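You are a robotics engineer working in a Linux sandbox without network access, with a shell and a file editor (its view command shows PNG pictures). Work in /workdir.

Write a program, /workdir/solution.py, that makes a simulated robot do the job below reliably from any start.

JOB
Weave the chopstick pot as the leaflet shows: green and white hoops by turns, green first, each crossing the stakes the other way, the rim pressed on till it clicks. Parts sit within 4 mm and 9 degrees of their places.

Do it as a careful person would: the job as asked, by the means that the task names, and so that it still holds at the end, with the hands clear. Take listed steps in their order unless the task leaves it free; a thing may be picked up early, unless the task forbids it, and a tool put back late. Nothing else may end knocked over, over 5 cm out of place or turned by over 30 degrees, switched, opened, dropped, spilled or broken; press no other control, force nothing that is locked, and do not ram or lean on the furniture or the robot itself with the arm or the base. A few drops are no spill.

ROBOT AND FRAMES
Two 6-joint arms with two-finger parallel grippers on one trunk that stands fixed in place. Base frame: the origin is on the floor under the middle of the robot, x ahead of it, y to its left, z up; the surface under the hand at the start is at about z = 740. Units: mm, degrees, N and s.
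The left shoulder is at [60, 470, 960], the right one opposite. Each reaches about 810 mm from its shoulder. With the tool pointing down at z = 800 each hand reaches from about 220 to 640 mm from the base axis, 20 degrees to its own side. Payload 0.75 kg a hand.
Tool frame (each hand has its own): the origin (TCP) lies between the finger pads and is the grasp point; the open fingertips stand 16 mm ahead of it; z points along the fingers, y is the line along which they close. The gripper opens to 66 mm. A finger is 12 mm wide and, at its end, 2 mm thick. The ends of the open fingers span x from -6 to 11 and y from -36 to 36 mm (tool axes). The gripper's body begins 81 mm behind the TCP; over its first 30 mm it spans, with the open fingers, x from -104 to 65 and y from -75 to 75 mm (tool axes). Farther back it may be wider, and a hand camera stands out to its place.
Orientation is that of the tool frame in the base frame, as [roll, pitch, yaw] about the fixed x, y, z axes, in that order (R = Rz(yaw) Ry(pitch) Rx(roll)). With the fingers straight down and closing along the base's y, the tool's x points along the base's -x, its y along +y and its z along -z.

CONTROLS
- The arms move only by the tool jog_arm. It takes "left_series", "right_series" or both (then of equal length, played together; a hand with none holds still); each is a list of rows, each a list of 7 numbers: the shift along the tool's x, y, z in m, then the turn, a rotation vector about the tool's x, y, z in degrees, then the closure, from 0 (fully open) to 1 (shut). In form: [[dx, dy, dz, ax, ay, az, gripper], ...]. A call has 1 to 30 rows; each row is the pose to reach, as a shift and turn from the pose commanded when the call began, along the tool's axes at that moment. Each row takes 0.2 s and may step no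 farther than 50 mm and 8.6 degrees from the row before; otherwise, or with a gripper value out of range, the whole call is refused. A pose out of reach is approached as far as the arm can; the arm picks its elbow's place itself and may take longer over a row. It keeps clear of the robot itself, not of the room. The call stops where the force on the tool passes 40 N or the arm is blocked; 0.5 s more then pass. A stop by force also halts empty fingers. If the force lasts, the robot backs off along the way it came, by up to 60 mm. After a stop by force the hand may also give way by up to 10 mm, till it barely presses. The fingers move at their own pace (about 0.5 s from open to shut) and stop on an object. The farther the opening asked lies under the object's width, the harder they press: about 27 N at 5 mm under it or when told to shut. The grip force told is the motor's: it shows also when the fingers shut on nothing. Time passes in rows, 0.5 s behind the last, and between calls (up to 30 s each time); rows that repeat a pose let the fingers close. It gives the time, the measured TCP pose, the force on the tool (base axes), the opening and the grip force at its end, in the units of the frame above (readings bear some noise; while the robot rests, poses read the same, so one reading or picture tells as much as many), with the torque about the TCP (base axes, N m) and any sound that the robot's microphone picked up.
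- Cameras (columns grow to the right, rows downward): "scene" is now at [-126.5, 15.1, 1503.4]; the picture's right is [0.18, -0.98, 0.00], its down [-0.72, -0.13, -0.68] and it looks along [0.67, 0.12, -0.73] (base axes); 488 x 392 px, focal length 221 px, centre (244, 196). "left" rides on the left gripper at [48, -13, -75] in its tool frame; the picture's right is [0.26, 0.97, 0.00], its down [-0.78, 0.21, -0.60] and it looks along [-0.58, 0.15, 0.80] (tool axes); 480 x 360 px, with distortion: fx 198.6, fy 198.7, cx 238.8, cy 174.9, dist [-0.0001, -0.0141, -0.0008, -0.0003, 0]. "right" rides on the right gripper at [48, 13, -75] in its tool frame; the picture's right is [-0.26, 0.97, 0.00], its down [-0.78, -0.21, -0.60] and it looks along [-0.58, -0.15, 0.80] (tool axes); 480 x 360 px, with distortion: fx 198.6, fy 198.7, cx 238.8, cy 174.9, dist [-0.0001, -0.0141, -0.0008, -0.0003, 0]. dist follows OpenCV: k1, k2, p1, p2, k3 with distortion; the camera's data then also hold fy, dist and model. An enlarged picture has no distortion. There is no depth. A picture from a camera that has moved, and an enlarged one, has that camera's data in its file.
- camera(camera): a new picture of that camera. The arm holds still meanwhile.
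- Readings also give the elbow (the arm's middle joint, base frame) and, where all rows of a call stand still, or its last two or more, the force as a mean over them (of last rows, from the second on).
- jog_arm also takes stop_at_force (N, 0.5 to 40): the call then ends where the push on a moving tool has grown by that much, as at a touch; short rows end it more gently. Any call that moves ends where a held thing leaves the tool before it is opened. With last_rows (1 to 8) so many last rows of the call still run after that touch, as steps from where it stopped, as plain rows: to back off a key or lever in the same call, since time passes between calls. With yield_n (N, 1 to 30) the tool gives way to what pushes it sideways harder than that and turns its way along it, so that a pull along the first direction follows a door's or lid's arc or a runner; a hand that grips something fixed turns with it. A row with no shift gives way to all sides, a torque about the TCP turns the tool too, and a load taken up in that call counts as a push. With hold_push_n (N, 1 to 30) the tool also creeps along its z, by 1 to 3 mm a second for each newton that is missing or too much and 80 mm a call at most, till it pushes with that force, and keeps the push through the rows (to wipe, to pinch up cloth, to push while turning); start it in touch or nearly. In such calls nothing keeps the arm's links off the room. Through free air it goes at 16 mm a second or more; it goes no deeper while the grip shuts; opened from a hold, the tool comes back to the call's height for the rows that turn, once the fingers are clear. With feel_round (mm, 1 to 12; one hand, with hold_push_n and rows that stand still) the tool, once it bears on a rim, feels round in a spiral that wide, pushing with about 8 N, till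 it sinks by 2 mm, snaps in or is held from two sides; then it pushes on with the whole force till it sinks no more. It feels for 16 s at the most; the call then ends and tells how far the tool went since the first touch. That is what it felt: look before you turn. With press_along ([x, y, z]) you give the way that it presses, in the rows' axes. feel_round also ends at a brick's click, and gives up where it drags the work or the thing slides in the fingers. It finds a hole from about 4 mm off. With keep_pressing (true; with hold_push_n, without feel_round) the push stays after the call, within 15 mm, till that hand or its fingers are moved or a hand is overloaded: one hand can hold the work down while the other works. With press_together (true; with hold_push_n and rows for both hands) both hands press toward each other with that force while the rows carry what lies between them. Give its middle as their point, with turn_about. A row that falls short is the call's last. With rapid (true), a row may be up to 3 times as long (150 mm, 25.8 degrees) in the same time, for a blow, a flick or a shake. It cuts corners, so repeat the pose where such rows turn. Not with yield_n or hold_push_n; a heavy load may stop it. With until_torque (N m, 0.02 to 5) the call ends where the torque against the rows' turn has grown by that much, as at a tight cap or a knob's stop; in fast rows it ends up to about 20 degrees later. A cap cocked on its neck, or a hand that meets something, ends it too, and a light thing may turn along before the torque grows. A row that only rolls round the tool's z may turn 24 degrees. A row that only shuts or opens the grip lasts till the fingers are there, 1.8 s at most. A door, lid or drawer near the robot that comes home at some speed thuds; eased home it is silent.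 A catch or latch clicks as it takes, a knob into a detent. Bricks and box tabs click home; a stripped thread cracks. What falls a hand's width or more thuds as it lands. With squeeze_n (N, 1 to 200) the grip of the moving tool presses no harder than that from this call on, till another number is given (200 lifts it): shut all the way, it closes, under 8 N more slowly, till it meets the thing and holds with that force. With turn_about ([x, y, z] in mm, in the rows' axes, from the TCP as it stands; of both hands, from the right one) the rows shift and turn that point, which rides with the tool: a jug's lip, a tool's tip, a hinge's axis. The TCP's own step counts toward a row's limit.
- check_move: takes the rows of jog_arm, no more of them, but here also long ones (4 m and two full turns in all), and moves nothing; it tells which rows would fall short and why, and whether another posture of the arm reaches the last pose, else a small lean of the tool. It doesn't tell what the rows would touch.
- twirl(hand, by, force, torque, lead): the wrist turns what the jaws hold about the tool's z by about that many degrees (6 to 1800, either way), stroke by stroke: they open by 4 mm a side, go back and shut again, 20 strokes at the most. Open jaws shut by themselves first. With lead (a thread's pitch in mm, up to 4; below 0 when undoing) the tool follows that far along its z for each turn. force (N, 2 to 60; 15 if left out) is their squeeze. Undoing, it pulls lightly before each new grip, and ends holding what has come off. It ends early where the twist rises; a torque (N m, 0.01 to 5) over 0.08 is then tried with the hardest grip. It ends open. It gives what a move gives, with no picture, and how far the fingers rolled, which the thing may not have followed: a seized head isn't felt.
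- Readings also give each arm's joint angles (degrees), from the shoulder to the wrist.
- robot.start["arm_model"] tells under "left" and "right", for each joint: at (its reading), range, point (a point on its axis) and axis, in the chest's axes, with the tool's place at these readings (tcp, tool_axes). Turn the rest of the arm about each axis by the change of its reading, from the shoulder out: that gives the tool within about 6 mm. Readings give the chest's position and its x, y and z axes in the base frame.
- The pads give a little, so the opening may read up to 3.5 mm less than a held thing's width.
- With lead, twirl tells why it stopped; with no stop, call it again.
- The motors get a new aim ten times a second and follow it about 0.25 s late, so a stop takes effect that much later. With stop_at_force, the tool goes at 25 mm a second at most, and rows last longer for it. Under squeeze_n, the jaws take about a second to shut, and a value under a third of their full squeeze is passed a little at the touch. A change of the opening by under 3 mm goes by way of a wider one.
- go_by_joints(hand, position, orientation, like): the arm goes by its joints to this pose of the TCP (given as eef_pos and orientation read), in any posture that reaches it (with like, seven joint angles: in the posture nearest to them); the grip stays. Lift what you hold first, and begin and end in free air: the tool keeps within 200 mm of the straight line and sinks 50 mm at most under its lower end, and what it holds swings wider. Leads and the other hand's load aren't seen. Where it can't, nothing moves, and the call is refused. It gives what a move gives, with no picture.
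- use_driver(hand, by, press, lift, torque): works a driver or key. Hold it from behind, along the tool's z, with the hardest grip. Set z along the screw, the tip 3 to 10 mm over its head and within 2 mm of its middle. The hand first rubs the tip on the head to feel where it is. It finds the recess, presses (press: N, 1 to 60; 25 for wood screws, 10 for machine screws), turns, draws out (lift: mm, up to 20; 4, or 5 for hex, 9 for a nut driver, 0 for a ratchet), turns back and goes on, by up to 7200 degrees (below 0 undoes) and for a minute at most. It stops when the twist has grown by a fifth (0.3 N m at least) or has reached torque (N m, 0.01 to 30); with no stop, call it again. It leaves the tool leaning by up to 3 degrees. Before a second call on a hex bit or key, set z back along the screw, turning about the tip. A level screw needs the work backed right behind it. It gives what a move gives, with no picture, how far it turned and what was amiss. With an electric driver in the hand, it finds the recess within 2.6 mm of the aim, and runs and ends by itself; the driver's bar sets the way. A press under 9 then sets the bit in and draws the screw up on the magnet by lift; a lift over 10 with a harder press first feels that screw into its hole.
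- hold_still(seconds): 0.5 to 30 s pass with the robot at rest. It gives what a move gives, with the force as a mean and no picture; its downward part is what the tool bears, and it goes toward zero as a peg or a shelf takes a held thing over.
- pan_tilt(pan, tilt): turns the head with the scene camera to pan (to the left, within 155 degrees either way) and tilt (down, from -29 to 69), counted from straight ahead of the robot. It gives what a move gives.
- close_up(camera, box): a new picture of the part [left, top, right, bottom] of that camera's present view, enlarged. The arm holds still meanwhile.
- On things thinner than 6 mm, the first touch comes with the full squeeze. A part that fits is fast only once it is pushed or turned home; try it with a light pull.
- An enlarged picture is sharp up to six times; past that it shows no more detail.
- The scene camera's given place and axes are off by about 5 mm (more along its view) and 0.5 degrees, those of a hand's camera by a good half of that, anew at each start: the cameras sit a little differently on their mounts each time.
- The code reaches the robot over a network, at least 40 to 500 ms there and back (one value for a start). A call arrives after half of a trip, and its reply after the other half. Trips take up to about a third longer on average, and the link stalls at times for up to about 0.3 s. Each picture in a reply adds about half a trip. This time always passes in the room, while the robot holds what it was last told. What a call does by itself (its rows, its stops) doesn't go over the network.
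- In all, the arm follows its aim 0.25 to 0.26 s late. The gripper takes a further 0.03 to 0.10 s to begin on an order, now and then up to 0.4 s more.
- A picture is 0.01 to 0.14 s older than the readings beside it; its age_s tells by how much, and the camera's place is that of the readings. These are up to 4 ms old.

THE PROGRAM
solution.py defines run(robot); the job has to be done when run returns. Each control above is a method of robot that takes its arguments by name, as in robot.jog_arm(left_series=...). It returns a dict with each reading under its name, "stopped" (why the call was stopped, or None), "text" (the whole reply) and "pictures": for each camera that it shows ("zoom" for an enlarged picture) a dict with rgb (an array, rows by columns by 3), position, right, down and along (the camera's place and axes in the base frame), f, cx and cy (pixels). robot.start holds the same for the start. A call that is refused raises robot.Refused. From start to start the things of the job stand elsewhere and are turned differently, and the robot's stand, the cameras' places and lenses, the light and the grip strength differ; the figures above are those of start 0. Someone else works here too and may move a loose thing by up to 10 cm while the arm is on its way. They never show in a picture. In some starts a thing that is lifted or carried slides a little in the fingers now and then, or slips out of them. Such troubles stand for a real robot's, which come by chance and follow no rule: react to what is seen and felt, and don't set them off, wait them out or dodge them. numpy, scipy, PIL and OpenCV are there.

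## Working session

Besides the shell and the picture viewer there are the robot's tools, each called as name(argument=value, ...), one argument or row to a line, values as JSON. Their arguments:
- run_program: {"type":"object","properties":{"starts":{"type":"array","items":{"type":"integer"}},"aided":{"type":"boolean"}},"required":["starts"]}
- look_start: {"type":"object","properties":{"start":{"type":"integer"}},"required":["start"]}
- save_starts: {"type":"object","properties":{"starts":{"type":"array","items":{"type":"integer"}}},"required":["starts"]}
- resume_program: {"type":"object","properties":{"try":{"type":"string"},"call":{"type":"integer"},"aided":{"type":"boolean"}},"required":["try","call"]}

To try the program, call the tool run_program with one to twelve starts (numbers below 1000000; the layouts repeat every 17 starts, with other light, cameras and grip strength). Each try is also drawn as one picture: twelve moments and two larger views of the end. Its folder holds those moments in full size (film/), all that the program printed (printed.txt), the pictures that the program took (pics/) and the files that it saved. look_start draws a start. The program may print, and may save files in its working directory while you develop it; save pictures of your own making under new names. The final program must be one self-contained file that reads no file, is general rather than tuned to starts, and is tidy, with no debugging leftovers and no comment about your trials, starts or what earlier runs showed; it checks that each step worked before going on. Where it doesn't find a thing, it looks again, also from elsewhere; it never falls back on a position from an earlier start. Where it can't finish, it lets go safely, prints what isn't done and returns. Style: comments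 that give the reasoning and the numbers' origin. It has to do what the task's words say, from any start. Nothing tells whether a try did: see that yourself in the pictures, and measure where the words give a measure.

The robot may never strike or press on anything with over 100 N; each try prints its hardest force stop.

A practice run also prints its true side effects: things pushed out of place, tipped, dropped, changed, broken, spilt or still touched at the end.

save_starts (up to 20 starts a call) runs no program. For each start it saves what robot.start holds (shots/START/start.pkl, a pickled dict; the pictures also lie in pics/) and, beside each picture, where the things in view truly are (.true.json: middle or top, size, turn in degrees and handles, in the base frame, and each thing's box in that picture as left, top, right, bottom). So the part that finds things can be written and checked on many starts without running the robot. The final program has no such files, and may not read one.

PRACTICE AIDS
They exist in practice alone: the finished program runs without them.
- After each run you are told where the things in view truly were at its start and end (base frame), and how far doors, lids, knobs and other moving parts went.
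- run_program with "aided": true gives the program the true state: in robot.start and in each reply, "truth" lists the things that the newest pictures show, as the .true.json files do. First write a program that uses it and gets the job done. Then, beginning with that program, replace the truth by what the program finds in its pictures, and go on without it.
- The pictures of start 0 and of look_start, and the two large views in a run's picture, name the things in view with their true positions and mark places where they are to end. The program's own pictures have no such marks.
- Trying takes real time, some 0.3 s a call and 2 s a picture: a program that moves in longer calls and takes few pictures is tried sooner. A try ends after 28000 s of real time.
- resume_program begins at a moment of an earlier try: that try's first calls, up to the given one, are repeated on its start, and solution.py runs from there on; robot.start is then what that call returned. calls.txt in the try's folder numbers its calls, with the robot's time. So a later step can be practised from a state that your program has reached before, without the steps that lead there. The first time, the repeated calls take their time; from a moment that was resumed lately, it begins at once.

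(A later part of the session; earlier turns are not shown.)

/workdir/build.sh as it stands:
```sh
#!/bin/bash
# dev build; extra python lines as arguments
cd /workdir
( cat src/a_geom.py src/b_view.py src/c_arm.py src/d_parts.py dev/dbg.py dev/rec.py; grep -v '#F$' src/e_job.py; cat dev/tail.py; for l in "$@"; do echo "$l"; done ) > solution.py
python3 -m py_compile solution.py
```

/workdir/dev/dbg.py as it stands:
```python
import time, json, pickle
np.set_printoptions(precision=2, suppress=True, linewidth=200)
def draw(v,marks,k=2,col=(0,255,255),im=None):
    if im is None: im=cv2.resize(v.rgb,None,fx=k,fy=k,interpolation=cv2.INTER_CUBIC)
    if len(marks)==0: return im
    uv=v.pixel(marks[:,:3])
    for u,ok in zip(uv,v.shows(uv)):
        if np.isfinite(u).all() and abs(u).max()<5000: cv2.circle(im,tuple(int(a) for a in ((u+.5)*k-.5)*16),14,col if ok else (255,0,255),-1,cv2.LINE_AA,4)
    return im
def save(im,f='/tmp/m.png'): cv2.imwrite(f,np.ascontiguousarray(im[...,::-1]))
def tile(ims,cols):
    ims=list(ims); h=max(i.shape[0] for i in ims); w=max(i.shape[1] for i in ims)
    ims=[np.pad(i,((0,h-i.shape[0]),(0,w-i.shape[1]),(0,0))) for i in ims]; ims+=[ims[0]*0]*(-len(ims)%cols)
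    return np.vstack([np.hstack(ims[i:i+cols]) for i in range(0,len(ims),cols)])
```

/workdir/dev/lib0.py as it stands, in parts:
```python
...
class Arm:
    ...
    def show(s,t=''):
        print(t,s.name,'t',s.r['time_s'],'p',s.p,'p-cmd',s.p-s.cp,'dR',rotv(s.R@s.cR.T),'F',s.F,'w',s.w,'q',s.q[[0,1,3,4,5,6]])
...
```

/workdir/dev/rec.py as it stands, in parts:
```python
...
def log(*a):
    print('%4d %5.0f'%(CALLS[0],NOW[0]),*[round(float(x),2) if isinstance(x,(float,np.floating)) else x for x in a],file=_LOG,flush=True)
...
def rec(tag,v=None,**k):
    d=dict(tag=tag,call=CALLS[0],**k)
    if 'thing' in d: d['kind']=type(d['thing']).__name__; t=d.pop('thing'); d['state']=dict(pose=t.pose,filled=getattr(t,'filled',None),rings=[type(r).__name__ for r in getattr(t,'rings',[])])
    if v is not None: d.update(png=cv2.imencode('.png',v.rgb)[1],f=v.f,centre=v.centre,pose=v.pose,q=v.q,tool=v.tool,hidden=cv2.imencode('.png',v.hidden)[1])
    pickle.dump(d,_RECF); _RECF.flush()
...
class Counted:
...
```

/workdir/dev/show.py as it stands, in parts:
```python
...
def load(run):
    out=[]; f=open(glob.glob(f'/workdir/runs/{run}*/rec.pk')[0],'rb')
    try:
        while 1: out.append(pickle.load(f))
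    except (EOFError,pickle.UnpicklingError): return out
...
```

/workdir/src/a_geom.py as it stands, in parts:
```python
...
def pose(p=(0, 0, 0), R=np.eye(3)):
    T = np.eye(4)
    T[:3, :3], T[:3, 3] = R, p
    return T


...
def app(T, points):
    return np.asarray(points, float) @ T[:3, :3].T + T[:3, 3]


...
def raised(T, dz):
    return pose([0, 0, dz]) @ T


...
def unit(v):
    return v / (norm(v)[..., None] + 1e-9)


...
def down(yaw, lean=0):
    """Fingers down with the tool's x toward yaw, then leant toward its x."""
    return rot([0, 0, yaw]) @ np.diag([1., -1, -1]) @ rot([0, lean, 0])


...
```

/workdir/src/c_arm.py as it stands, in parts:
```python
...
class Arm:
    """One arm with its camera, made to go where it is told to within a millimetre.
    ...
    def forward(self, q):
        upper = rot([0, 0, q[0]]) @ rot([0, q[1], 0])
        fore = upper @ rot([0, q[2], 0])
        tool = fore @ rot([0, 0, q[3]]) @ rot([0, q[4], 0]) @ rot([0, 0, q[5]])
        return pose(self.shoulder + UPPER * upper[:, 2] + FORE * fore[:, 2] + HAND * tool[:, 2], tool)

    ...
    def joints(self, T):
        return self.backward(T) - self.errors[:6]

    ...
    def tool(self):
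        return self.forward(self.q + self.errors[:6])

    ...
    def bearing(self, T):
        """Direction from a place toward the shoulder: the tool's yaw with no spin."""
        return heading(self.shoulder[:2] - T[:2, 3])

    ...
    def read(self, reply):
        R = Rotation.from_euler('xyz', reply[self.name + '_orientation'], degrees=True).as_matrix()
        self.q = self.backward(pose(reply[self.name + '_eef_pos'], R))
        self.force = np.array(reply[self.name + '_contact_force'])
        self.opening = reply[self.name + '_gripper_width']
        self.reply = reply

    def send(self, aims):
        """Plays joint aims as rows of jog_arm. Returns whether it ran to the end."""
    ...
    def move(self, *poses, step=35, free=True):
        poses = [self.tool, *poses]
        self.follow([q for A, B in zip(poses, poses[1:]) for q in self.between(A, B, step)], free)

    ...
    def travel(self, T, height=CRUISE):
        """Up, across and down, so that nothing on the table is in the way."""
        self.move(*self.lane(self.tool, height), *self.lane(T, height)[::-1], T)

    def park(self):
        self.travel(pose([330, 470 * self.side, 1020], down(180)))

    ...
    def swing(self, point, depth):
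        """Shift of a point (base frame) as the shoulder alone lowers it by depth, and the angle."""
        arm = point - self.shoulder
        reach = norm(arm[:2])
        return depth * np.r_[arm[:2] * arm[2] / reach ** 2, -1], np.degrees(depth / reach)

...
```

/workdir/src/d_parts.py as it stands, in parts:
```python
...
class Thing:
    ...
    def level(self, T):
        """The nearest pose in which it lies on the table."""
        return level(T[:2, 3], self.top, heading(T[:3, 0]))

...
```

```bash
cd /workdir; grep " J " runs/018_start3/log.txt | cut -c12-150; grep -v " J \|trim\|see " runs/018_start3/log.txt | cut -c1-420
```

```text
J 0 0.08 [-0.02 -0.04  0.29 -0.1  -0.1  -0.01] model [ 21.25 -27.28  18.19] seen [ 21.6  -27.22  18.  ]
J 0 0.16 [-0.02 -0.04  0.26 -0.11 -0.06 -0.02] model [ 21.2  -27.29  18.38] seen [ 21.61 -27.2   18.14]
J 0 0.24 [ 0.03 -0.03  0.2  -0.12 -0.03  0.07] model [ 21.58 -27.08  18.58] seen [ 21.92 -26.95  18.35]
J 0 0.32 [ 0.05 -0.02  0.17 -0.12 -0.03  0.07] model [ 21.84 -27.04  18.67] seen [ 22.12 -26.94  18.43]
J 0 0.4 [ 0.13 -0.09  0.25 -0.12 -0.07  0.18] model [ 22.19 -26.46  18.87] seen [ 22.6  -26.53  18.61]
J 0 0.48 [ 0.21 -0.06  0.33 -0.12 -0.1   0.25] model [ 22.3  -25.59  18.19] seen [ 22.63 -25.6   18.13]
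J 0 0.56 [ 0.22 -0.07  0.39 -0.12 -0.22  0.07] model [ 22.68 -25.71  17.97] seen [ 23.   -25.68  17.95]
J 0 0.48 [ 0.24 -0.09  0.44 -0.12 -0.25  0.07] model [ 22.67 -25.48  17.88] seen [ 23.04 -25.52  17.76]
J 0 0.4 [ 0.26 -0.08  0.36 -0.1  -0.17 -0.02] model [ 22.92 -25.3   18.19] seen [ 23.08 -25.45  17.71]
J 0 0.32 [ 0.26 -0.07  0.37 -0.1  -0.18 -0.02] model [ 22.91 -25.27  18.09] seen [ 23.04 -25.38  17.59]
J 0 0.24 [ 0.26 -0.08  0.42 -0.09 -0.27  0.01] model [ 23.08 -25.36  17.89] seen [ 23.15 -25.53  17.49]
J 0 0.16 [ 0.19 -0.09  0.46 -0.09 -0.29  0.  ] model [ 22.59 -25.84  17.79] seen [ 22.75 -25.93  17.35]
J 0 0.08 [ 0.11 -0.06  0.48 -0.1  -0.36 -0.01] model [ 22.32 -26.5   17.38] seen [ 22.42 -26.43  17.4 ]
J 0 0.0 [ 0.04 -0.07  0.49 -0.1  -0.38 -0.01] model [ 21.99 -27.03  17.37] seen [ 22.11 -26.97  17.45]
J 0 -0.08 [-0.05 -0.17  0.6  -0.08 -0.38 -0.05] model [ 21.26 -27.34  17.79] seen [ 21.82 -27.47  17.52]
J 0 -0.16 [-0.14 -0.09  0.46 -0.09 -0.34 -0.07] model [ 21.08 -28.33  17.77] seen [ 21.26 -28.24  17.54]
J 0 -0.24 [-0.15 -0.09  0.42 -0.19 -0.29  0.17] model [ 20.53 -28.86  18.  ] seen [ 20.67 -28.77  17.68]
J 0 -0.32 [-0.3  -0.1   0.41 -0.21 -0.27  0.16] model [ 19.6  -29.99  18.09] seen [ 19.88 -29.85  17.91]
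J 0 0.0 [-0.26 -0.12  0.38 -0.22 -0.24  0.39] model [ 19.92 -29.75  18.48] seen [ 20.3  -29.67  18.18]
J 0 0.32 [ 0.21 -0.13  0.39 -0.33 -0.24  0.39] model [ 22.03 -27.    18.52] seen [ 22.41 -27.17  18.45]
J 0 0.0 [ 0.2  -0.11  0.32 -0.34 -0.21  0.38] model [ 22.15 -27.15  18.71] seen [ 22.47 -27.27  18.64]
J 0 -0.32 [-0.34 -0.1   0.27 -0.09 -0.18  0.3 ] model [ 20.16 -29.93  18.86] seen [ 20.43 -30.03  18.68]
J 0 0.0 [-0.2  -0.09  0.22 -0.2  -0.09  0.26] model [ 20.38 -29.31  19.  ] seen [ 20.8  -29.    18.81]
J 4 0.08 [-0.17 -0.07  0.18 -0.2  -0.08  0.27] model [ 20.59 -29.26  19.09] seen [ 20.93 -28.96  18.95]
J 4 0.16 [-0.16 -0.08  0.2  -0.21 -0.07  0.26] model [ 20.5  -29.12  18.99] seen [ 20.88 -28.81  18.75]
J 4 0.24 [-0.15 -0.1   0.25 -0.21 -0.1   0.26] model [ 20.47 -28.89  18.9 ] seen [ 20.88 -28.65  18.72]
J 4 0.32 [-0.09 -0.09  0.22 -0.14  0.21  0.31] model [ 19.73 -27.1   19.01] seen [ 19.89 -27.14  18.79]
J 4 0.4 [-0.09 -0.09  0.21 -0.13  0.23  0.31] model [ 19.74 -27.07  19.11] seen [ 19.91 -27.14  18.92]
J 4 0.48 [-0.09 -0.1   0.29 -0.12  0.24  0.31] model [ 19.3  -26.64  18.73] seen [ 19.44 -26.75  18.52]
J 4 0.56 [-0.08 -0.1   0.34 -0.12  0.24  0.31] model [ 19.11 -26.42  18.55] seen [ 19.21 -26.55  18.29]
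J 4 0.64 [-0.11 -0.11  0.4  -0.1   0.21  0.29] model [ 18.85 -26.4   18.26] seen [ 19.05 -26.34  18.09]
J 4 0.56 [-0.12 -0.11  0.42 -0.1   0.21  0.28] model [ 18.69 -26.33  18.17] seen [ 18.93 -26.2   17.96]
J 4 0.48 [-0.11 -0.13  0.48 -0.1   0.19  0.29] model [ 18.58 -26.19  18.08] seen [ 18.86 -26.11  17.9 ]
J 4 0.4 [-0.11 -0.12  0.45 -0.09  0.2   0.3 ] model [ 18.7  -26.2   18.08] seen [ 18.87 -26.11  17.94]
J 4 0.32 [-0.11 -0.13  0.44 -0.09  0.2   0.29] model [ 18.77 -26.23  18.28] seen [ 19.03 -26.12  18.05]
J 4 0.24 [-0.1  -0.12  0.21 -0.08  0.3   0.27] model [ 19.62 -26.72  19.36] seen [ 19.84 -26.71  19.16]
J 4 0.16 [-0.1  -0.1   0.1  -0.08  0.35  0.27] model [ 19.95 -26.91  19.75] seen [ 20.11 -26.89  19.43]
J 4 0.08 [-0.09 -0.09  0.15 -0.1  -0.06  0.31] model [ 21.56 -28.23  19.37] seen [ 21.74 -28.18  19.16]
J 4 0.0 [-0.1  -0.1   0.23 -0.09 -0.09  0.3 ] model [ 21.28 -28.12  19.08] seen [ 21.52 -28.02  18.91]
J 4 -0.08 [-0.1  -0.1   0.26 -0.09 -0.11  0.31] model [ 21.24 -27.98  18.88] seen [ 21.43 -27.95  18.78]
J 4 -0.16 [-0.11 -0.09  0.24 -0.08 -0.11  0.31] model [ 21.27 -28.09  18.88] seen [ 21.49 -27.98  18.77]
J 4 -0.24 [-0.11 -0.11  0.21 -0.08 -0.13  0.31] model [ 21.62 -28.37  19.27] seen [ 21.88 -28.37  19.19]
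J 4 -0.32 [-0.11 -0.09  0.12 -0.08 -0.12  0.31] model [ 21.97 -28.6   19.56] seen [ 22.26 -28.63  19.46]
J 4 -0.4 [-0.13 -0.1   0.2  -0.04 -0.53  0.25] model [ 23.56 -29.78  19.14] seen [ 23.8  -29.83  19.06]
J 4 -0.48 [-0.15 -0.11  0.28 -0.03 -0.57  0.25] model [ 23.29 -29.68  18.85] seen [ 23.56 -29.72  18.79]
J 4 0.0 [-0.13 -0.07  0.23  0.03 -0.46  0.28] model [ 23.24 -28.97  18.7 ] seen [ 23.35 -28.92  18.63]
J 4 0.48 [-0.16 -0.13  0.32  0.04  0.2   0.  ] model [ 19.63 -26.46  18.84] seen [ 20.11 -26.5   18.7 ]
J 4 0.0 [-0.16 -0.12  0.3  -0.01  0.14  0.  ] model [ 19.83 -26.98  18.89] seen [ 20.25 -27.01  18.76]
J 4 -0.48 [-0.16 -0.12  0.31 -0.15 -0.27 -0.01] model [ 21.27 -29.2   18.81] seen [ 21.71 -29.21  18.74]
J 4 0.0 [-0.15 -0.12  0.31 -0.06 -0.15 -0.  ] model [ 21.04 -28.2   18.8 ] seen [ 21.37 -28.23  18.75]
J 3 0.16 [-0.16 -0.1   0.25 -0.05 -0.08 -0.01] model [ 21.   -28.25  19.01] seen [ 21.33 -28.24  18.99]
J 3 0.32 [-0.16 -0.12  0.23 -0.05 -0.07 -0.01] model [ 21.06 -28.28  19.21] seen [ 21.48 -28.32  19.15]
J 3 0.48 [-0.15 -0.13  0.23  0.29 -0.06 -0.01] model [ 22.29 -26.58  19.25] seen [ 22.76 -26.64  19.15]
J 3 0.64 [-0.16 -0.12  0.23  0.3  -0.05 -0.  ] model [ 22.31 -26.56  19.26] seen [ 22.75 -26.64  19.07]
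J 3 0.48 [-0.16 -0.12  0.24  0.3  -0.07 -0.01] model [ 22.32 -26.54  19.16] seen [ 22.74 -26.63  19.01]
J 3 0.32 [-0.17 -0.12  0.29  0.31 -0.07 -0.01] model [ 21.97 -26.39  18.87] seen [ 22.42 -26.4   18.69]
J 3 0.16 [-0.16 -0.11  0.3   0.18 -0.08 -0.  ] model [ 21.56 -26.97  18.78] seen [ 21.96 -26.99  18.66]
J 3 0.0 [-0.16 -0.09  0.2   0.08 -0.05  0.  ] model [ 21.52 -27.68  19.1 ] seen [ 21.78 -27.69  18.97]
J 3 -0.16 [-0.16 -0.09  0.14  0.05 -0.03  0.01] model [ 21.67 -27.94  19.38] seen [ 21.94 -27.97  19.22]
J 3 -0.32 [-0.16 -0.06  0.05 -0.04  0.02  0.01] model [ 21.45 -28.57  19.6 ] seen [ 21.76 -28.65  19.39]
J 3 -0.48 [-0.16 -0.03 -0.04 -0.55 -0.15  0.02] model [ 20.87 -31.93  19.91] seen [ 21.04 -31.88  19.46]
J 3 0.0 [-0.15 -0.07  0.05 -0.47  0.02  0.01] model [ 20.03 -30.55  19.8 ] seen [ 20.42 -30.65  19.51]
J 1 -0.4 [-0.15 -0.07  0.02 -0.08  0.04  0.  ] model [ 21.52 -28.73  19.87] seen [ 21.81 -28.93  19.68]
J 1 -0.8 [-0.18 -0.1   0.08 -0.09 -0.25 -0.04] model [ 22.44 -29.88  19.82] seen [ 22.99 -29.84  19.76]
J 1 -0.96 [-0.17 -0.12  0.09 -0.09 -0.26 -0.03] model [ 22.47 -29.81  19.92] seen [ 22.97 -29.75  19.86]
J 1 -1.12 [-0.17 -0.16  0.08 -0.1  -0.15 -0.04] model [ 22.09 -29.56  20.33] seen [ 22.67 -29.48  20.21]
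J 1 -1.28 [-0.14 -0.15 -0.04 -0.1  -0.08  0.  ] model [ 22.54 -29.6   20.92] seen [ 22.78 -29.56  20.65]
J 1 -1.44 [-0.13 -0.19 -0.04 -0.1  -0.07  0.01] model [ 22.63 -29.59  21.31] seen [ 22.88 -29.59  20.98]
J 1 -1.6 [-0.15 -0.27 -0.04 -0.1   0.08 -0.02] model [ 21.98 -29.25  21.94] seen [ 22.39 -29.13  21.48]
J 1 -0.8 [-0.13 -0.26  0.16 -0.11 -0.07  0.  ] model [ 21.73 -28.85  20.84] seen [ 21.99 -28.76  20.72]
J 1 0.0 [-0.1  -0.27  0.19 -0.07 -0.24  0.03] model [ 22.66 -29.01  20.74] seen [ 22.82 -29.04  20.56]
J 1 0.32 [-0.09 -0.24  0.16 -0.07 -0.1   0.04] model [ 22.16 -28.49  20.66] seen [ 22.33 -28.59  20.57]
J 1 0.64 [-0.08 -0.22  0.14 -0.08 -0.16  0.03] model [ 22.5  -28.75  20.54] seen [ 22.7  -28.82  20.44]
J 1 0.8 [-0.1  -0.16  0.32 -0.07 -0.46  0.  ] model [ 22.84 -29.08  19.14] seen [ 23.04 -29.08  19.03]
J 1 0.96 [-0.12  0.14  0.34 -0.07  0.05 -0.  ] model [ 19.39 -26.67  16.28] seen [ 19.75 -26.67  16.08]
J 1 1.12 [-0.1   0.29  0.27 -0.09  0.03  0.02] model [ 19.62 -26.73  15.37] seen [ 19.74 -26.7   15.39]
J 1 1.28 [-0.1   0.42  0.12 -0.1   0.07  0.03] model [ 19.79 -27.02  14.96] seen [ 19.86 -26.87  14.86]
J 1 0.0 [-0.13  0.42  0.12 -0.1   0.06  0.01] model [ 19.71 -27.26  14.95] seen [ 19.87 -27.1   14.78]
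J 2 -0.16 [-0.13  0.32 -0.11 -0.1   0.33  0.01] model [ 19.87 -27.36  17.05] seen [ 20.36 -27.5   16.91]
J 2 -0.32 [-0.12  0.3   0.11 -0.08 -0.32  0.  ] model [ 22.02 -28.84  16.07] seen [ 22.36 -29.    15.97]
J 2 -0.48 [-0.14  0.29  0.06 -0.08 -0.29 -0.  ] model [ 22.07 -28.98  16.37] seen [ 22.43 -29.04  16.15]
J 2 -0.64 [-0.14  0.3  -0.1  -0.08 -0.29 -0.02] model [ 22.91 -29.65  17.14] seen [ 23.34 -29.72  16.97]
J 2 -0.8 [-0.14  0.27 -0.06 -0.08 -0.32 -0.02] model [ 22.88 -29.72  17.24] seen [ 23.37 -29.77  17.05]
J 2 -0.96 [-0.12  0.23 -0.14 -0.08 -0.34  0.01] model [ 23.6  -30.09  18.01] seen [ 23.94 -30.22  17.84]
J 2 -0.48 [-0.13  0.23 -0.12 -0.09 -0.34  0.  ] model [ 23.42 -30.02  17.91] seen [ 23.76 -30.08  17.79]
J 2 0.0 [-0.14  0.24  0.19 -0.18 -0.34  0.01] model [ 21.36 -29.19  16.2 ] seen [ 21.63 -29.18  15.98]
J 2 0.16 [-0.12  0.23  0.51 -0.2  -0.42  0.02] model [ 20.07 -28.19  14.63] seen [ 20.28 -28.14  14.39]
J 2 0.32 [-0.14  0.24  0.75 -0.18 -0.62 -0.01] model [ 19.68 -28.03  13.35] seen [ 19.99 -27.83  13.36]
J 2 0.48 [-0.08  0.25  0.68 -0.29 -0.37  0.1 ] model [ 18.79 -27.42  13.62] seen [ 18.74 -27.36  13.35]
J 2 0.64 [-0.07  0.23  0.69 -0.3  -0.36  0.1 ] model [ 18.74 -27.32  13.71] seen [ 18.72 -27.26  13.45]
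J 2 0.8 [-0.05  0.21  0.74 -0.21 -0.01  0.09] model [ 17.24 -25.31  13.67] seen [ 17.16 -25.35  13.61]
J 2 0.0 [-0.08  0.13  0.64 -0.19 -0.07  0.05] model [ 18.14 -26.22  14.83] seen [ 18.46 -26.29  14.77]
J 0 0.08 [-0.02 -0.07  0.48  0.09 -0.13 -0.02] model [ 22.94 -22.89  15.17] seen [ 23.3  -22.82  15.15]
J 0 0.16 [ 0.05 -0.08  0.49  0.08 -0.14  0.02] model [ 23.27 -22.47  15.26] seen [ 23.61 -22.38  15.27]
J 0 0.24 [ 0.1  -0.05  0.44  0.08 -0.13  0.08] model [ 23.75 -22.25  15.26] seen [ 24.   -21.98  15.39]
J 0 0.32 [ 0.16 -0.1   0.25  0.07  0.11  0.01] model [ 24.02 -21.82  16.66] seen [ 24.41 -21.45  16.56]
J 0 0.4 [ 0.24 -0.11  0.16  0.07  0.18  0.01] model [ 24.57 -21.37  17.16] seen [ 24.92 -21.03  17.09]
J 0 0.48 [ 0.27 -0.14  0.15  0.07  0.18  0.01] model [ 24.94 -21.31  17.56] seen [ 25.23 -21.04  17.45]
J 0 0.56 [ 0.44 -0.08  0.04  0.08  0.22  0.01] model [ 26.13 -20.2   17.57] seen [ 26.2  -19.97  17.68]
J 0 0.48 [ 0.46 -0.1   0.04  0.08  0.2   0.01] model [ 26.34 -20.19  17.76] seen [ 26.46 -19.99  17.93]
J 0 0.4 [ 0.46 -0.11 -0.    0.08  0.22  0.01] model [ 26.54 -20.26  18.06] seen [ 26.64 -20.12  18.18]
J 0 0.32 [ 0.43 -0.14  0.01  0.08  0.23 -0.04] model [ 26.33 -20.47  18.26] seen [ 26.63 -20.21  18.3 ]
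J 0 0.24 [ 0.37 -0.14  0.02  0.08  0.23 -0.15] model [ 25.96 -20.93  18.25] seen [ 26.31 -20.59  18.32]
J 0 0.16 [ 0.34 -0.14  0.04  0.09  0.2  -0.04] model [ 25.89 -21.06  18.16] seen [ 26.07 -20.85  18.32]
J 0 0.08 [ 0.33 -0.15  0.05  0.09  0.19 -0.03] model [ 25.81 -21.18  18.16] seen [ 25.95 -20.98  18.3 ]
J 0 0.0 [ 0.25 -0.2   0.09  0.1   0.19 -0.04] model [ 25.28 -21.65  18.36] seen [ 25.65 -21.39  18.28]
J 0 -0.08 [ 0.06 -0.21  0.13  0.08  0.16 -0.02] model [ 24.17 -23.    18.25] seen [ 24.53 -22.87  18.26]
J 0 -0.16 [ 0.02 -0.21  0.13  0.08  0.15 -0.03] model [ 24.   -23.32  18.24] seen [ 24.37 -23.1   18.25]
J 0 -0.24 [-0.01 -0.22  0.15  0.08  0.13 -0.04] model [ 23.83 -23.53  18.24] seen [ 24.24 -23.32  18.24]
J 0 -0.32 [-0.19 -0.17  0.04  0.09  0.2  -0.19] model [ 23.04 -24.96  18.34] seen [ 23.22 -24.71  18.22]
J 0 0.0 [-0.18 -0.18  0.06  0.09  0.18 -0.19] model [ 23.07 -24.86  18.34] seen [ 23.22 -24.64  18.22]
J 0 0.32 [ 0.18 -0.25  0.2   0.1   0.08 -0.01] model [ 24.96 -22.17  18.25] seen [ 25.05 -22.13  18.25]
J 0 0.0 [ 0.19 -0.26  0.23  0.1   0.07 -0.01] model [ 24.97 -22.08  18.26] seen [ 25.07 -22.06  18.24]
J 0 -0.32 [-0.02 -0.22  0.15  0.08  0.1   0.01] model [ 24.   -23.73  18.24] seen [ 23.98 -23.49  18.2 ]
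J 0 0.0 [-0.02 -0.24  0.28  0.08  0.01  0.02] model [ 23.73 -23.57  17.74] seen [ 23.73 -23.36  17.72]
J 4 0.08 [-0.02 -0.27  0.36  0.09  0.   -0.01] model [ 23.43 -23.37  17.65] seen [ 23.65 -23.12  17.53]
J 4 0.16 [-0.01 -0.28  0.39  0.09 -0.01 -0.01] model [ 23.41 -23.24  17.55] seen [ 23.61 -22.93  17.45]
J 4 0.24 [-0.   -0.29  0.42  0.09 -0.04 -0.01] model [ 23.4  -23.13  17.45] seen [ 23.58 -22.78  17.42]
J 4 0.32 [ 0.01 -0.3   0.44  0.09 -0.05 -0.01] model [ 23.41 -23.03  17.45] seen [ 23.61 -22.71  17.38]
J 4 0.4 [ 0.02 -0.33  0.26  0.12  0.59 -0.03] model [ 21.55 -21.33  18.64] seen [ 21.78 -21.09  18.76]
J 4 0.48 [ 0.03 -0.33  0.26  0.12  0.57 -0.02] model [ 21.7  -21.27  18.64] seen [ 21.91 -21.03  18.72]
J 4 0.56 [ 0.03 -0.34  0.28  0.12  0.54 -0.03] model [ 21.76 -21.32  18.64] seen [ 22.01 -21.03  18.76]
J 4 0.64 [ 0.05 -0.35  0.29  0.12  0.51 -0.02] model [ 21.94 -21.27  18.63] seen [ 22.11 -21.04  18.66]
J 4 0.56 [ 0.05 -0.38  0.36  0.12  0.47 -0.03] model [ 21.84 -21.17  18.53] seen [ 22.07 -20.92  18.62]
J 4 0.48 [ 0.06 -0.38  0.34  0.12  0.46 -0.03] model [ 22.02 -21.24  18.63] seen [ 22.27 -20.93  18.72]
J 4 0.4 [ 0.07 -0.38  0.34  0.12  0.45 -0.02] model [ 22.2  -21.2   18.73] seen [ 22.43 -20.94  18.83]
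J 4 0.32 [ 0.08 -0.38  0.32  0.11  0.45 -0.02] model [ 22.36 -21.27  18.82] seen [ 22.59 -20.95  18.89]
J 4 0.24 [ 0.09 -0.39  0.3   0.12  0.44 -0.02] model [ 22.58 -21.34  19.02] seen [ 22.8  -21.08  19.11]
J 4 0.16 [ 0.11 -0.41  0.25  0.12  0.45  0.01] model [ 22.98 -21.4   19.41] seen [ 23.11 -21.29  19.45]
J 4 0.08 [ 0.11 -0.42  0.22  0.12  0.44  0.01] model [ 23.24 -21.51  19.71] seen [ 23.41 -21.49  19.67]
J 4 0.0 [ 0.11 -0.42  0.19  0.12  0.42  0.01] model [ 23.47 -21.71  19.8 ] seen [ 23.63 -21.64  19.78]
J 4 -0.08 [ 0.12 -0.42  0.18  0.12  0.4   0.02] model [ 23.68 -21.81  19.9 ] seen [ 23.86 -21.79  19.85]
J 4 -0.16 [ 0.11 -0.36  0.08  0.12  0.42  0.02] model [ 23.93 -22.07  19.89] seen [ 24.02 -21.89  19.85]
J 4 -0.24 [ 0.11 -0.37  0.08  0.11  0.35  0.02] model [ 24.25 -22.35  19.98] seen [ 24.4  -22.17  19.91]
J 4 -0.32 [ 0.1  -0.37  0.06  0.12  0.32  0.01] model [ 24.52 -22.56  20.07] seen [ 24.64 -22.37  20.06]
J 4 -0.4 [ 0.1  -0.4   0.12  0.12  0.23  0.  ] model [ 24.73 -22.7   20.07] seen [ 24.98 -22.72  20.34]
J 4 -0.48 [ 0.09 -0.39  0.06  0.12  0.22 -0.  ] model [ 24.98 -23.01  20.26] seen [ 25.24 -22.98  20.47]
J 4 0.0 [ 0.08 -0.39  0.36  0.12 -0.25  0.01] model [ 25.67 -23.53  18.74] seen [ 25.79 -23.42  18.57]
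J 4 0.48 [ 0.06 -0.39  0.37  0.18 -0.03 -0.03] model [ 24.54 -22.58  18.6 ] seen [ 24.7  -22.37  18.54]
J 4 0.0 [ 0.06 -0.38  0.35  0.19 -0.06 -0.02] model [ 24.78 -22.76  18.6 ] seen [ 24.88 -22.59  18.56]
J 4 -0.48 [ 0.06 -0.42  0.28  0.18 -0.09  0.  ] model [ 25.44 -23.23  19.39] seen [ 25.69 -23.27  19.38]
J 4 0.0 [ 0.04 -0.33  0.34  0.17 -0.31 -0.01] model [ 25.82 -23.83  18.26] seen [ 25.84 -23.44  18.39]
J 3 0.16 [ 0.02 -0.35  0.41  0.17 -0.34 -0.02] model [ 25.56 -23.77  18.07] seen [ 25.69 -23.31  18.12]
J 3 0.32 [ 0.04 -0.41  0.51  0.49 -0.38 -0.01] model [ 26.52 -21.89  17.99] seen [ 26.65 -21.7   17.95]
J 3 0.48 [ 0.04 -0.41  0.55  0.5  -0.39 -0.02] model [ 26.39 -21.84  17.89] seen [ 26.55 -21.63  17.94]
J 3 0.64 [ 0.04 -0.42  0.54  0.5  -0.38 -0.02] model [ 26.42 -21.84  18.  ] seen [ 26.57 -21.63  18.03]
J 3 0.48 [ 0.04 -0.44  0.53  0.5  -0.37 -0.02] model [ 26.47 -21.87  18.2 ] seen [ 26.67 -21.69  18.18]
J 3 0.32 [ 0.02 -0.44  0.5   0.51 -0.34 -0.06] model [ 26.49 -21.96  18.4 ] seen [ 26.73 -21.74  18.41]
J 3 0.16 [ 0.03 -0.4   0.37  0.34 -0.12 -0.04] model [ 25.46 -22.36  18.7 ] seen [ 25.39 -22.17  18.57]
J 3 0.0 [ 0.03 -0.4   0.31  0.33 -0.1  -0.04] model [ 25.63 -22.56  18.99] seen [ 25.56 -22.34  18.86]
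J 3 -0.16 [ 0.05 -0.44  0.37  0.16 -0.04 -0.01] model [ 24.6  -22.89  19.09] seen [ 24.64 -22.98  19.16]
J 3 -0.32 [ 0.04 -0.44  0.29  0.15 -0.01 -0.02] model [ 24.84 -23.23  19.48] seen [ 24.92 -23.25  19.53]
J 3 -0.48 [ 0.02 -0.41  0.12 -0.14  0.06 -0.04] model [ 24.18 -25.17  20.17] seen [ 24.32 -25.02  20.2 ]
J 3 0.0 [-0.01 -0.42  0.1   0.18  0.08 -0.06] model [ 25.18 -23.82  20.28] seen [ 25.51 -23.53  20.26]
J 1 -0.4 [-0.01 -0.43  0.11  0.18  0.07 -0.07] model [ 25.26 -23.86  20.38] seen [ 25.6  -23.62  20.35]
J 1 -0.8 [-0.01 -0.45  0.25  0.17  0.04 -0.06] model [ 24.64 -23.48  19.78] seen [ 24.95 -23.24  19.78]
J 1 -0.96 [ 0.01 -0.49  0.27  0.16  0.02 -0.06] model [ 24.74 -23.49  20.08] seen [ 25.08 -23.22  20.05]
J 1 -1.12 [ 0.03 -0.53  0.22  0.15  0.19 -0.05] model [ 24.39 -23.02  20.69] seen [ 24.68 -22.91  20.61]
J 1 -1.28 [ 0.03 -0.56  0.15  0.22  0.06 -0.06] model [ 25.77 -23.47  21.31] seen [ 25.95 -23.44  21.08]
J 1 -1.44 [ 0.03 -0.61  0.18  0.23  0.03 -0.05] model [ 25.83 -23.54  21.61] seen [ 26.   -23.56  21.33]
J 1 -1.6 [ 0.02 -0.68  0.24  0.23  0.06 -0.06] model [ 25.49 -23.4   21.92] seen [ 25.86 -23.54  21.82]
J 1 -0.8 [-0.03 -0.66  0.45  0.22  0.09 -0.1 ] model [ 23.86 -22.79  20.63] seen [ 24.14 -22.45  20.63]
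J 1 0.0 [-0.01 -0.72  0.56  0.03 -0.15 -0.06] model [ 24.04 -24.11  20.69] seen [ 24.42 -23.92  20.71]
J 1 0.32 [ 0.   -0.72  0.52  0.07 -0.15 -0.06] model [ 24.4  -23.96  20.81] seen [ 24.82 -23.83  20.9 ]
J 1 0.64 [ 0.01 -0.68  0.44  0.03 -0.12 -0.06] model [ 24.56 -24.22  20.89] seen [ 24.93 -24.02  20.99]
J 1 0.8 [ 0.03 -0.55  0.32  0.01 -0.08 -0.06] model [ 24.73 -24.28  20.37] seen [ 24.88 -23.96  20.28]
J 1 0.96 [ 0.05 -0.31  0.25  0.21 -0.05 -0.06] model [ 25.19 -22.95  18.51] seen [ 25.09 -22.83  18.68]
J 1 1.12 [ 0.01  0.14  0.24  0.18 -0.07 -0.1 ] model [ 23.85 -22.68  14.52] seen [ 23.91 -22.29  14.71]
J 1 1.28 [ 0.01  0.15  0.22  0.17 -0.07 -0.1 ] model [ 23.96 -22.71  14.51] seen [ 24.02 -22.39  14.71]
J 1 0.0 [ 0.03  0.13  0.13  0.16  0.25 -0.09] model [ 23.02 -22.01  15.24] seen [ 23.29 -21.78  15.4 ]
J 2 -0.16 [ 0.05  0.14  0.03  0.14 -0.1  -0.07] model [ 25.3  -23.5   15.66] seen [ 25.3  -23.4   15.65]
J 2 -0.32 [ 0.07  0.1   0.06  0.13 -0.12 -0.06] model [ 25.37 -23.49  15.85] seen [ 25.43 -23.45  15.91]
J 2 -0.48 [ 0.06  0.06 -0.01  0.14 -0.1  -0.07] model [ 25.77 -23.76  16.55] seen [ 25.88 -23.76  16.56]
J 2 -0.64 [ 0.03  0.01 -0.42  0.12  0.16 -0.09] model [ 26.55 -24.88  19.12] seen [ 27.08 -24.7   19.12]
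J 2 -0.8 [ 0.01  0.04 -0.55  0.32  0.23 -0.13] model [ 27.52 -24.27  19.55] seen [ 27.86 -24.01  19.42]
J 2 -0.96 [ 0.05  0.06 -0.6   0.3   0.1  -0.06] model [ 28.51 -24.73  19.62] seen [ 28.49 -24.68  19.77]
J 2 -0.48 [ 0.05  0.02 -0.57  0.29  0.04 -0.06] model [ 28.68 -24.91  19.81] seen [ 28.71 -24.9   19.88]
J 2 0.0 [ 0.04 -0.03  0.24  0.13 -0.1  -0.06] model [ 24.5  -23.12  16.07] seen [ 24.72 -23.16  15.99]
J 2 0.16 [ 0.05 -0.05  0.25  0.13 -0.1  -0.06] model [ 24.52 -23.02  16.17] seen [ 24.72 -23.14  16.09]
J 2 0.32 [ 0.03 -0.03  0.6   0.12 -0.33 -0.08] model [ 23.48 -22.58  14.18] seen [ 23.64 -22.31  14.07]
J 2 0.48 [ 0.03 -0.02  0.73  0.13 -0.38 -0.08] model [ 23.06 -22.16  13.49] seen [ 23.01 -21.84  13.51]
J 2 0.64 [ 0.02 -0.04  0.83  0.13 -0.38 -0.09] model [ 22.52 -21.87  13.11] seen [ 22.44 -21.48  13.07]
J 2 0.8 [ 0.04 -0.08  0.92 -0.04 -0.26 -0.08] model [ 21.   -21.84  13.03] seen [ 21.   -21.57  13.04]
J 2 0.0 [ 0.03 -0.08  0.41  0.16 -0.05 -0.09] model [ 23.43 -22.28  15.61] seen [ 23.55 -22.01  15.55]
  57     0 --- step
  62   179     held stake [-0.33  1.28 -0.06 -0.25 -0.07  0.39] 0.96 1.6
 250   334     held stake [-0.12  0.46 -0.04 -0.23  0.05  0.03] 0.92 1.6
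 257   344     held stake [-0.11  0.42 -0.05  0.32  0.1   0.56] 0.86 1.6
 258   344    before (0, 0) [-0.47 -2.13  5.2 ]
 259   354    felt 9.4 [10.35 -1.09 -6.27] [-3.2  2.8 -0.7] stopped in row 3 (left hand): it sank and bears again, or is held from two sides; the commanded pose is now the measured one ['time_s: 353.5', "left joints allow a turn about the tool's z of: [250.0, -90.0]", 'the left tool went since the first touch: [-2.1, -0.5, -7.7]', 'chest position: [-0.3, -0.1, 960.1]', 'chest axes: [[1.0, 0.0, 0.0001], [0.0, 1.0, 0.0
 262   354     held stake [-0.06  0.13  0.03 -1.43 -0.49 -1.05] 0.92 1.7
 262   354    after [ 7.97  0.83 -6.02]
 263   358 TROUBLE miss
 263   358 --- step
 268   366     held stake [ 0.12 -0.36  0.02  0.14  0.11 -0.05] 0.98 1.6
 456   522     held stake [-0.    0.02  0.   -0.01  0.06  0.14] 0.98 1.6
 462   531     held stake [-0.09  0.21 -0.03  0.3   0.07  0.33] 0.97 1.6
 463   531    before (0, 0) [-0.14 -1.08  5.78]
 464   551    felt 19.6 [  8.53  -6.24 -15.07] [ 0.6 -0.3  4. ] stopped in row 3 (left hand): it sank and bears again, or is held from two sides; the commanded pose is now the measured one ['time_s: 550.6', "left joints allow a turn about the tool's z of: [250.0, -90.0]", 'the left tool went since the first touch: [-0.6, -6.8, -8.5]', 'chest position: [-0.3, -0.1, 960.1]', 'chest axes: [[1.0, 0.0, 0.0001], [0.0, 1.0,
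 467   551     held stake [-0.04  0.34  0.   -3.64 -0.93 -0.97] 0.74 1.7
 467   551    after [  5.56   2.78 -14.52]
 470   559    byjoints 558.8 [-0.03  0.32  0.72  0.08 -0.25  0.06]
 472   559     top [ 7.38  1.79  0.06 -0.1   0.3  -1.69] 0.84
 472   559 --- step
 472   559 take stake 6 lean 0.0 10 [-47.29  22.87  97.06   2.03  59.26 -21.7 ]
 475   567     top [ 5.32  0.01  0.16 -0.86  1.71 -1.78] 0.98
 481   578   at [ 1.01  0.38 -0.34  0.07  0.2   0.12]
 485   582     held stake [-0.24  0.89 -0.02  0.14  0.09 -0.39] 0.78 1.5
 485   582 --- step
 490   595     held stake [-0.12  0.22 -0.03 -0.52 -0.21 -0.  ] 0.76 1.5
 496   603     held stake [-0.28  0.44 -0.02  0.14 -0.08 -0.12] 0.92 1.5
 497   603    before (2, 0) [ 2.06 -0.87  5.25]
 498   624    felt 21.2 [ 9.81  3.16 -2.67] [-7.4  4.5 11.4] None ['time_s: 624.2', "left joints allow a turn about the tool's z of: [120.0, -230.0]", 'the left tool went since the first touch: [3.1, 5.9, -3.1]', 'chest position: [-0.4, -0.2, 960.1]', 'chest axes: [[1.0, 0.0, 0.0003], [0.0, 1.0, 0.0001], [-0.0003, -0.0001, 1.0]]', 'head pan, tilt: [1.5, 51.1]']
 501   624     held stake [ 0.43  0.13  0.04 -1.23  2.49 -0.7 ] 0.96 2.0
 501   624    after [ 4.05 -1.97 -1.72]
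 502   629 TROUBLE miss
 502   629 --- step
 507   637     held stake [-0.13 -0.81 -0.01  0.34 -2.48 -0.01] 0.9 1.5
 514   646     held stake [-0.47  1.57 -0.07 -0.52 -0.2   0.59] 0.96 1.5
 515   646    before (2, 0) [ 2.21 -1.65  4.73]
 516   668    felt 21.4 [ 7.4   1.91 -5.37] [-12.1   6.4   7.6] None ['time_s: 667.5', "left joints allow a turn about the tool's z of: [120.0, -220.0]", 'the left tool went since the first touch: [0.7, 5.6, -3.2]', 'chest position: [-0.3, -0.2, 960.1]', 'chest axes: [[1.0, 0.0, 0.0002], [0.0, 1.0, 0.0001], [-0.0002, -0.0001, 1.0]]', 'head pan, tilt: [1.5, 51.1]']
 519   668     held stake [ 0.31 -0.49  0.07 -1.23  1.06 -0.89] 0.93 1.6
 519   668    after [ 6.18 -3.13 -4.82]
 520   672 TROUBLE miss
 520   672 --- step
 526   688     held stake [-0.11  0.13 -0.05 -0.2  -1.18  1.03] 0.97 1.5
 533   697     held stake [-0.16  0.58 -0.02 -0.16  0.01  0.32] 0.92 1.5
 534   697    before (2, 0) [ 1.81 -0.45  5.63]
 535   719    felt 21.8 [14.   -0.15 -7.13] [-11.4   6.8  13.4] None ['time_s: 718.9', "left joints allow a turn about the tool's z of: [290.0, -50.0]", 'the left tool went since the first touch: [1.9, 5.0, -3.6]', 'chest position: [-0.4, -0.2, 960.1]', 'chest axes: [[1.0, 0.0, 0.0003], [0.0, 1.0, 0.0001], [-0.0003, -0.0001, 1.0]]', 'head pan, tilt: [1.5, 51.1]']
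 538   719     held stake [-0.41  0.   -0.03  0.75 -1.87 -0.33] 0.92 1.6
 538   719    after [ 7.44 -2.82 -6.97]
 539   724 TROUBLE miss
```

```bash
cd /workdir && cat > dev/e11.py <<'EOF'
def _run(robot):
    robot=Counted(robot); A=Arm(robot,'left'); B=Arm(robot,'right'); rng=np.random.default_rng(1)
    A.move(raised(A.tool,max(0,1020-A.tool[2,3]))); B.move(raised(B.tool,max(0,1020-B.tool[2,3]))); B.park()
    T=level((440,200),945); T=T@pose(R=down(A.bearing(T)+30)); A.travel(T); A.move(raised(T,15)); A.move(T,step=8)
    q0=A.joints(T); mid=A.lag.mean(0); half=(A.lag[1]-A.lag[0])/2; log(A.lag)
    sh=np.array([0,1,0,0,0,0.]); up=1.2
    def sink(base,n): return [base+sh*(-up*(1-t)+half[1]) for t in np.linspace(0,1,n+1)]+[base+sh*half[1]]
    for style in 'ACDFGE':
        for i in range(13):
            d=rng.normal(0,.15,6)*[1,0,0,0,1,0]*(style!='A'); base=q0+d-mid; top=base+sh*(-up-half[1])
            m=np.array([.6,0,1,1,1,0]); pre=None
            if style=='A': rows=[top,top,top]+sink(base,3)
            if style=='C': rows=[top-m,top-m,top-m*.3,top+half*(m>0),top+half*(m>0),top]+sink(base,3)
            if style=='D': rows=[top+(half+.5*k)*s*(m>0) for k,s in ((1,1),(.8,-1),(.6,1),(.4,-1),(.2,1),(0,-1))]+[top,top]+sink(base,3)
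            if style=='F':
                w=np.array([1,0,0,0,1,0]); rows=[top-m*w,top-m*w,top-m*w*.3,top+half*w,top+half*w,top]+sink(base,3)
            if style=='G':
                w=np.array([.5,0,.8,.8,.8,0]); rows=[top-w-half*(w>0)]*2+[base+half*(m+sh>0)-(w+sh*up)*(1-t) for t in (0,.33,.66,1,1)]
            if style=='E':
                A.send([top-m,top-m,top-m*.3,top+half*(m>0),top+half*(m>0)]); pre=A.q.copy()
                b=A.q-mid; b[1]=base[1]; rows=[b+sh*(-up)]+sink(b,3 if i%2 else 1)
            A.send(rows); rec('S',style=style,d=d,q=A.q.copy(),q0=q0,pre=pre,i=i)
EOF
./build.sh "$(cat dev/e11.py)"
```

```text
(no output)
```

run_program(
  starts=[3,5],
)

```text
start 3: the program ran to its end; ended at 250 s after 97 calls; force stops 0; side effects: none; picture: runs/019_start3/film.png
truly, at the start (base frame, mm): wooden pot foot middle [465.0, 210.0, 753.0], turned 4.0 degrees; bamboo stake middle [331.0, 222.0, 821.0], turned -115.0 degrees; bamboo stake middle [321.0, 200.0, 821.0], turned -115.0 degrees; bamboo stake middle [307.0, 172.0, 821.0], turned -115.0 degrees; bamboo stake middle [297.0, 149.0, 821.0], turned -115.0 degrees; bamboo stake middle [284.0, 121.0, 821.0], turned -115.0 degrees; bamboo stake middle [273.0, 99.0, 821.0], turned -115.0 degrees; bamboo stake middle [262.0, 73.0, 821.0], turned -115.0 degrees; bamboo stake middle [248.0, 45.0, 821.0], turned -115.0 degrees; strap hoop middle [260.0, 345.0, 747.0], turned -77.0 degrees; strap hoop middle [293.0, -44.0, 747.0], turned -84.0 degrees; strap hoop middle [310.0, 471.0, 747.0], turned 74.0 degrees; strap hoop middle [274.0, -171.0, 747.0], turned -36.0 degrees; strap hoop middle [450.0, 367.0, 747.0], turned 12.0 degrees; strap hoop middle [412.0,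 -49.0, 747.0], turned 170.0 degrees; strap hoop middle [575.0, 571.0, 747.0], turned -77.0 degrees
truly, at the end (base frame, mm): wooden pot foot middle [465.0, 210.0, 753.0], turned 4.0 degrees; bamboo stake middle [331.0, 222.0, 821.0], turned -115.0 degrees; bamboo stake middle [321.0, 200.0, 821.0], turned -115.0 degrees; bamboo stake middle [307.0, 172.0, 821.0], turned -115.0 degrees; bamboo stake middle [297.0, 149.0, 821.0], turned -115.0 degrees; bamboo stake middle [284.0, 121.0, 821.0], turned -115.0 degrees; bamboo stake middle [273.0, 99.0, 821.0], turned -115.0 degrees; bamboo stake middle [262.0, 73.0, 821.0], turned -115.0 degrees; bamboo stake middle [248.0, 45.0, 821.0], turned -115.0 degrees; strap hoop middle [260.0, 345.0, 747.0], turned -77.0 degrees; strap hoop middle [293.0, -44.0, 747.0], turned -84.0 degrees; strap hoop middle [310.0, 471.0, 747.0], turned 74.0 degrees; strap hoop middle [274.0, -171.0, 747.0], turned -36.0 degrees; strap hoop middle [450.0, 367.0, 747.0], turned 12.0 degrees; strap hoop middle [412.0, -49.0, 747.0], turned 170.0 degrees; strap hoop middle [575.0, 571.0, 747.0], turned -77.0 degrees
calls 97 time 250.0

start 5: the program ran to its end; ended at 235 s after 97 calls; force stops 0; side effects: none; picture: runs/019_start5/film.png
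truly, at the start (base frame, mm): wooden pot foot middle [582.0, 120.0, 753.0], turned -68.0 degrees; bamboo stake middle [445.0, 201.0, 821.0], turned -92.0 degrees; bamboo stake middle [444.0, 176.0, 821.0], turned -92.0 degrees; bamboo stake middle [443.0, 145.0, 821.0], turned -92.0 degrees; bamboo stake middle [442.0, 120.0, 821.0], turned -92.0 degrees; bamboo stake middle [441.0, 89.0, 821.0], turned -92.0 degrees; bamboo stake middle [441.0, 64.0, 821.0], turned -92.0 degrees; bamboo stake middle [440.0, 36.0, 821.0], turned -92.0 degrees; bamboo stake middle [439.0, 5.0, 821.0], turned -92.0 degrees; strap hoop middle [354.0, 283.0, 747.0], turned -88.0 degrees; strap hoop middle [320.0, 0.0, 747.0], turned -63.0 degrees; strap hoop middle [327.0, 408.0, 747.0], turned 79.0 degrees; strap hoop middle [335.0, -292.0, 747.0], turned 54.0 degrees; strap hoop middle [532.0, 367.0, 747.0], turned 155.0 degrees; strap hoop middle [446.0, -115.0, 747.0], turned -14.0 degrees; strap hoop middle [493.0, 499.0, 747.0], turned -46.0 degrees
truly, at the end (base frame, mm): wooden pot foot middle [582.0, 120.0, 753.0], turned -68.0 degrees; bamboo stake middle [445.0, 201.0, 821.0], turned -92.0 degrees; bamboo stake middle [444.0, 176.0, 821.0], turned -92.0 degrees; bamboo stake middle [443.0, 145.0, 821.0], turned -92.0 degrees; bamboo stake middle [442.0, 120.0, 821.0], turned -92.0 degrees; bamboo stake middle [440.0, 36.0, 821.0], turned -92.0 degrees; bamboo stake middle [439.0, 5.0, 821.0], turned -92.0 degrees; strap hoop middle [354.0, 283.0, 747.0], turned -88.0 degrees; strap hoop middle [320.0, 0.0, 747.0], turned -63.0 degrees; strap hoop middle [327.0, 408.0, 747.0], turned 79.0 degrees; strap hoop middle [335.0, -292.0, 747.0], turned 54.0 degrees; strap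 hoop middle [532.0, 367.0, 747.0], turned 155.0 degrees; strap hoop middle [446.0, -115.0, 747.0], turned -14.0 degrees; strap hoop middle [493.0, 499.0, 747.0], turned -46.0 degrees; strap hoop middle [621.0, -287.0, 747.0], turned 103.0 degrees; pot rim middle [603.0, -42.0, 747.0], turned 23.0 degrees
calls 97 time 234.8
```

```bash
cd /workdir && cat > /tmp/a.py <<'EOF'
exec(open('/workdir/dev/show.py').read().split("if __name__")[0])
import pickle
class Fake: pass
r=Fake(); r.start=pickle.load(open('/workdir/shots/3/start.pkl','rb')); A=Arm(r,'left')
for run in ('019_start3','019_start5'):
    R=load(run); print(open(f'/workdir/runs/{run}/log.txt').read())
    def land(q,q0):
        p=app(A.forward(q),[3,0,147]); p0=app(A.forward(q0),[3,0,147]); d=p+A.swing(p,p[2]-p0[2])[0]-p0
        u=unit(np.r_[(p0-A.shoulder)[:2],0]); return np.array([d@u,d@np.cross([0,0,1],u),p[2]-p0[2]])
    for st in 'ACDFGE':
        ds=[d for d in R if d['style']==st][1:]
        e=np.array([land(d['q'],d['q0']+d['d']) for d in ds]); dq=np.array([d['q']-d['q0']-d['d'] for d in ds])
        print(st,'mean',e.mean(0),'sd',e.std(0),'diff sd',np.diff(e,axis=0).std(0)/1.41,'joint sd',dq.std(0),dq.mean(0))
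        if st=='E':
            e=np.array([land(d['q'],d['pre']) for d in ds]); print(' E vs pre',e[::2,:2].T,e[1::2,:2].T)
            e=np.array([land(d['pre'],d['q0']+d['d']) for d in ds]); print(' pre',e.mean(0),e.std(0))
EOF
python3 /tmp/a.py
```

```text
   6    14 [[-0.14 -0.72 -0.14 -0.3  -0.25 -0.31]
 [ 0.16  1.57  0.57 -0.03  0.02  0.17]]

A mean [-0.32 -0.31 -0.27] sd [0.56 0.21 0.9 ] diff sd [0.54 0.25 0.76] joint sd [0.02 0.09 0.12 0.04 0.11 0.03] [ 0.06  0.08 -0.08 -0.13  0.12  0.19]
C mean [-0.11 -0.18  0.22] sd [0.62 0.65 0.97] diff sd [0.63 0.58 1.01] joint sd [0.08 0.12 0.18 0.06 0.09 0.11] [ 0.06 -0.   -0.04 -0.11  0.05  0.13]
D mean [-0.23  0.18 -0.61] sd [0.53 0.77 0.77] diff sd [0.54 0.8  0.83] joint sd [0.07 0.07 0.14 0.12 0.12 0.11] [ 0.08  0.14 -0.1  -0.09  0.12  0.14]
F mean [ 0.04 -0.34 -0.03] sd [0.38 0.63 0.94] diff sd [0.36 0.56 1.16] joint sd [0.1  0.11 0.07 0.07 0.09 0.13] [ 0.04  0.02 -0.03 -0.11  0.02  0.15]
G mean [-0.19 -0.25 -0.89] sd [0.83 0.71 0.67] diff sd [0.88 0.81 0.69] joint sd [0.07 0.1  0.16 0.11 0.14 0.09] [-0.    0.08  0.05 -0.04 -0.01  0.13]
E mean [ 0.15  0.17 -0.42] sd [0.75 0.84 1.75] diff sd [0.77 0.78 2.01] joint sd [0.07 0.08 0.31 0.13 0.28 0.06] [ 0.08  0.09 -0.06 -0.08  0.03  0.21]
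 E vs pre [[ 0.52 -0.6  -0.4  -0.49  0.08 -0.15]
 [-0.02  0.22 -0.12  0.1   0.36 -0.04]] [[-0.2  -0.58 -0.06 -0.67 -0.45 -0.17]
 [-0.83  0.2   0.14 -0.54 -0.77  0.76]]
 pre [ 0.72  0.21 11.08] [0.69 0.56 0.99]
   6    16 [[-0.28 -0.15 -0.35  0.15 -0.04 -0.43]
 [ 0.09  2.09  0.43  0.76  0.34 -0.  ]]

A mean [ 0.27  1.11 -2.32] sd [0.64 0.56 0.59] diff sd [0.56 0.43 0.66] joint sd [0.07 0.15 0.19 0.08 0.15 0.12] [-0.12  0.13  0.25  0.35 -0.27 -0.24]
C mean [ 0.02  1.94 -1.74] sd [0.77 0.62 0.8 ] diff sd [0.68 0.71 0.88] joint sd [0.05 0.11 0.18 0.07 0.13 0.09] [-0.05  0.06  0.25  0.39 -0.23 -0.11]
D mean [-0.33  1.17 -2.15] sd [0.82 0.29 1.02] diff sd [0.76 0.22 1.02] joint sd [0.05 0.16 0.1  0.07 0.13 0.06] [-0.07  0.06  0.33  0.3  -0.24 -0.08]
F mean [-0.45  1.53 -2.55] sd [0.63 0.48 0.75] diff sd [0.47 0.54 0.74] joint sd [0.06 0.12 0.1  0.08 0.1  0.07] [-0.06  0.06  0.4   0.34 -0.28 -0.1 ]
G mean [-1.55  3.42 -3.02] sd [0.72 0.65 0.44] diff sd [0.76 0.63 0.45] joint sd [0.08 0.12 0.15 0.05 0.18 0.1 ] [ 0.03  0.    0.59  0.54 -0.28 -0.08]
E mean [-0.91  4.76 -5.64] sd [1.02 1.3  1.2 ] diff sd [0.88 1.21 1.05] joint sd [0.15 0.11 0.25 0.09 0.21 0.15] [-0.06  0.09  0.97  0.89 -0.72 -0.13]
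 E vs pre [[-0.55 -0.11  0.3  -0.32  0.62  1.27]
 [ 2.61  1.73  2.04  2.2   1.95  2.24]] [[-0.17 -0.1   0.45 -0.67  0.24  0.34]
 [ 1.99  1.61  0.48  0.64  2.59  1.61]]
 pre [-0.84  2.96  5.98] [0.8  0.84 0.63]
```

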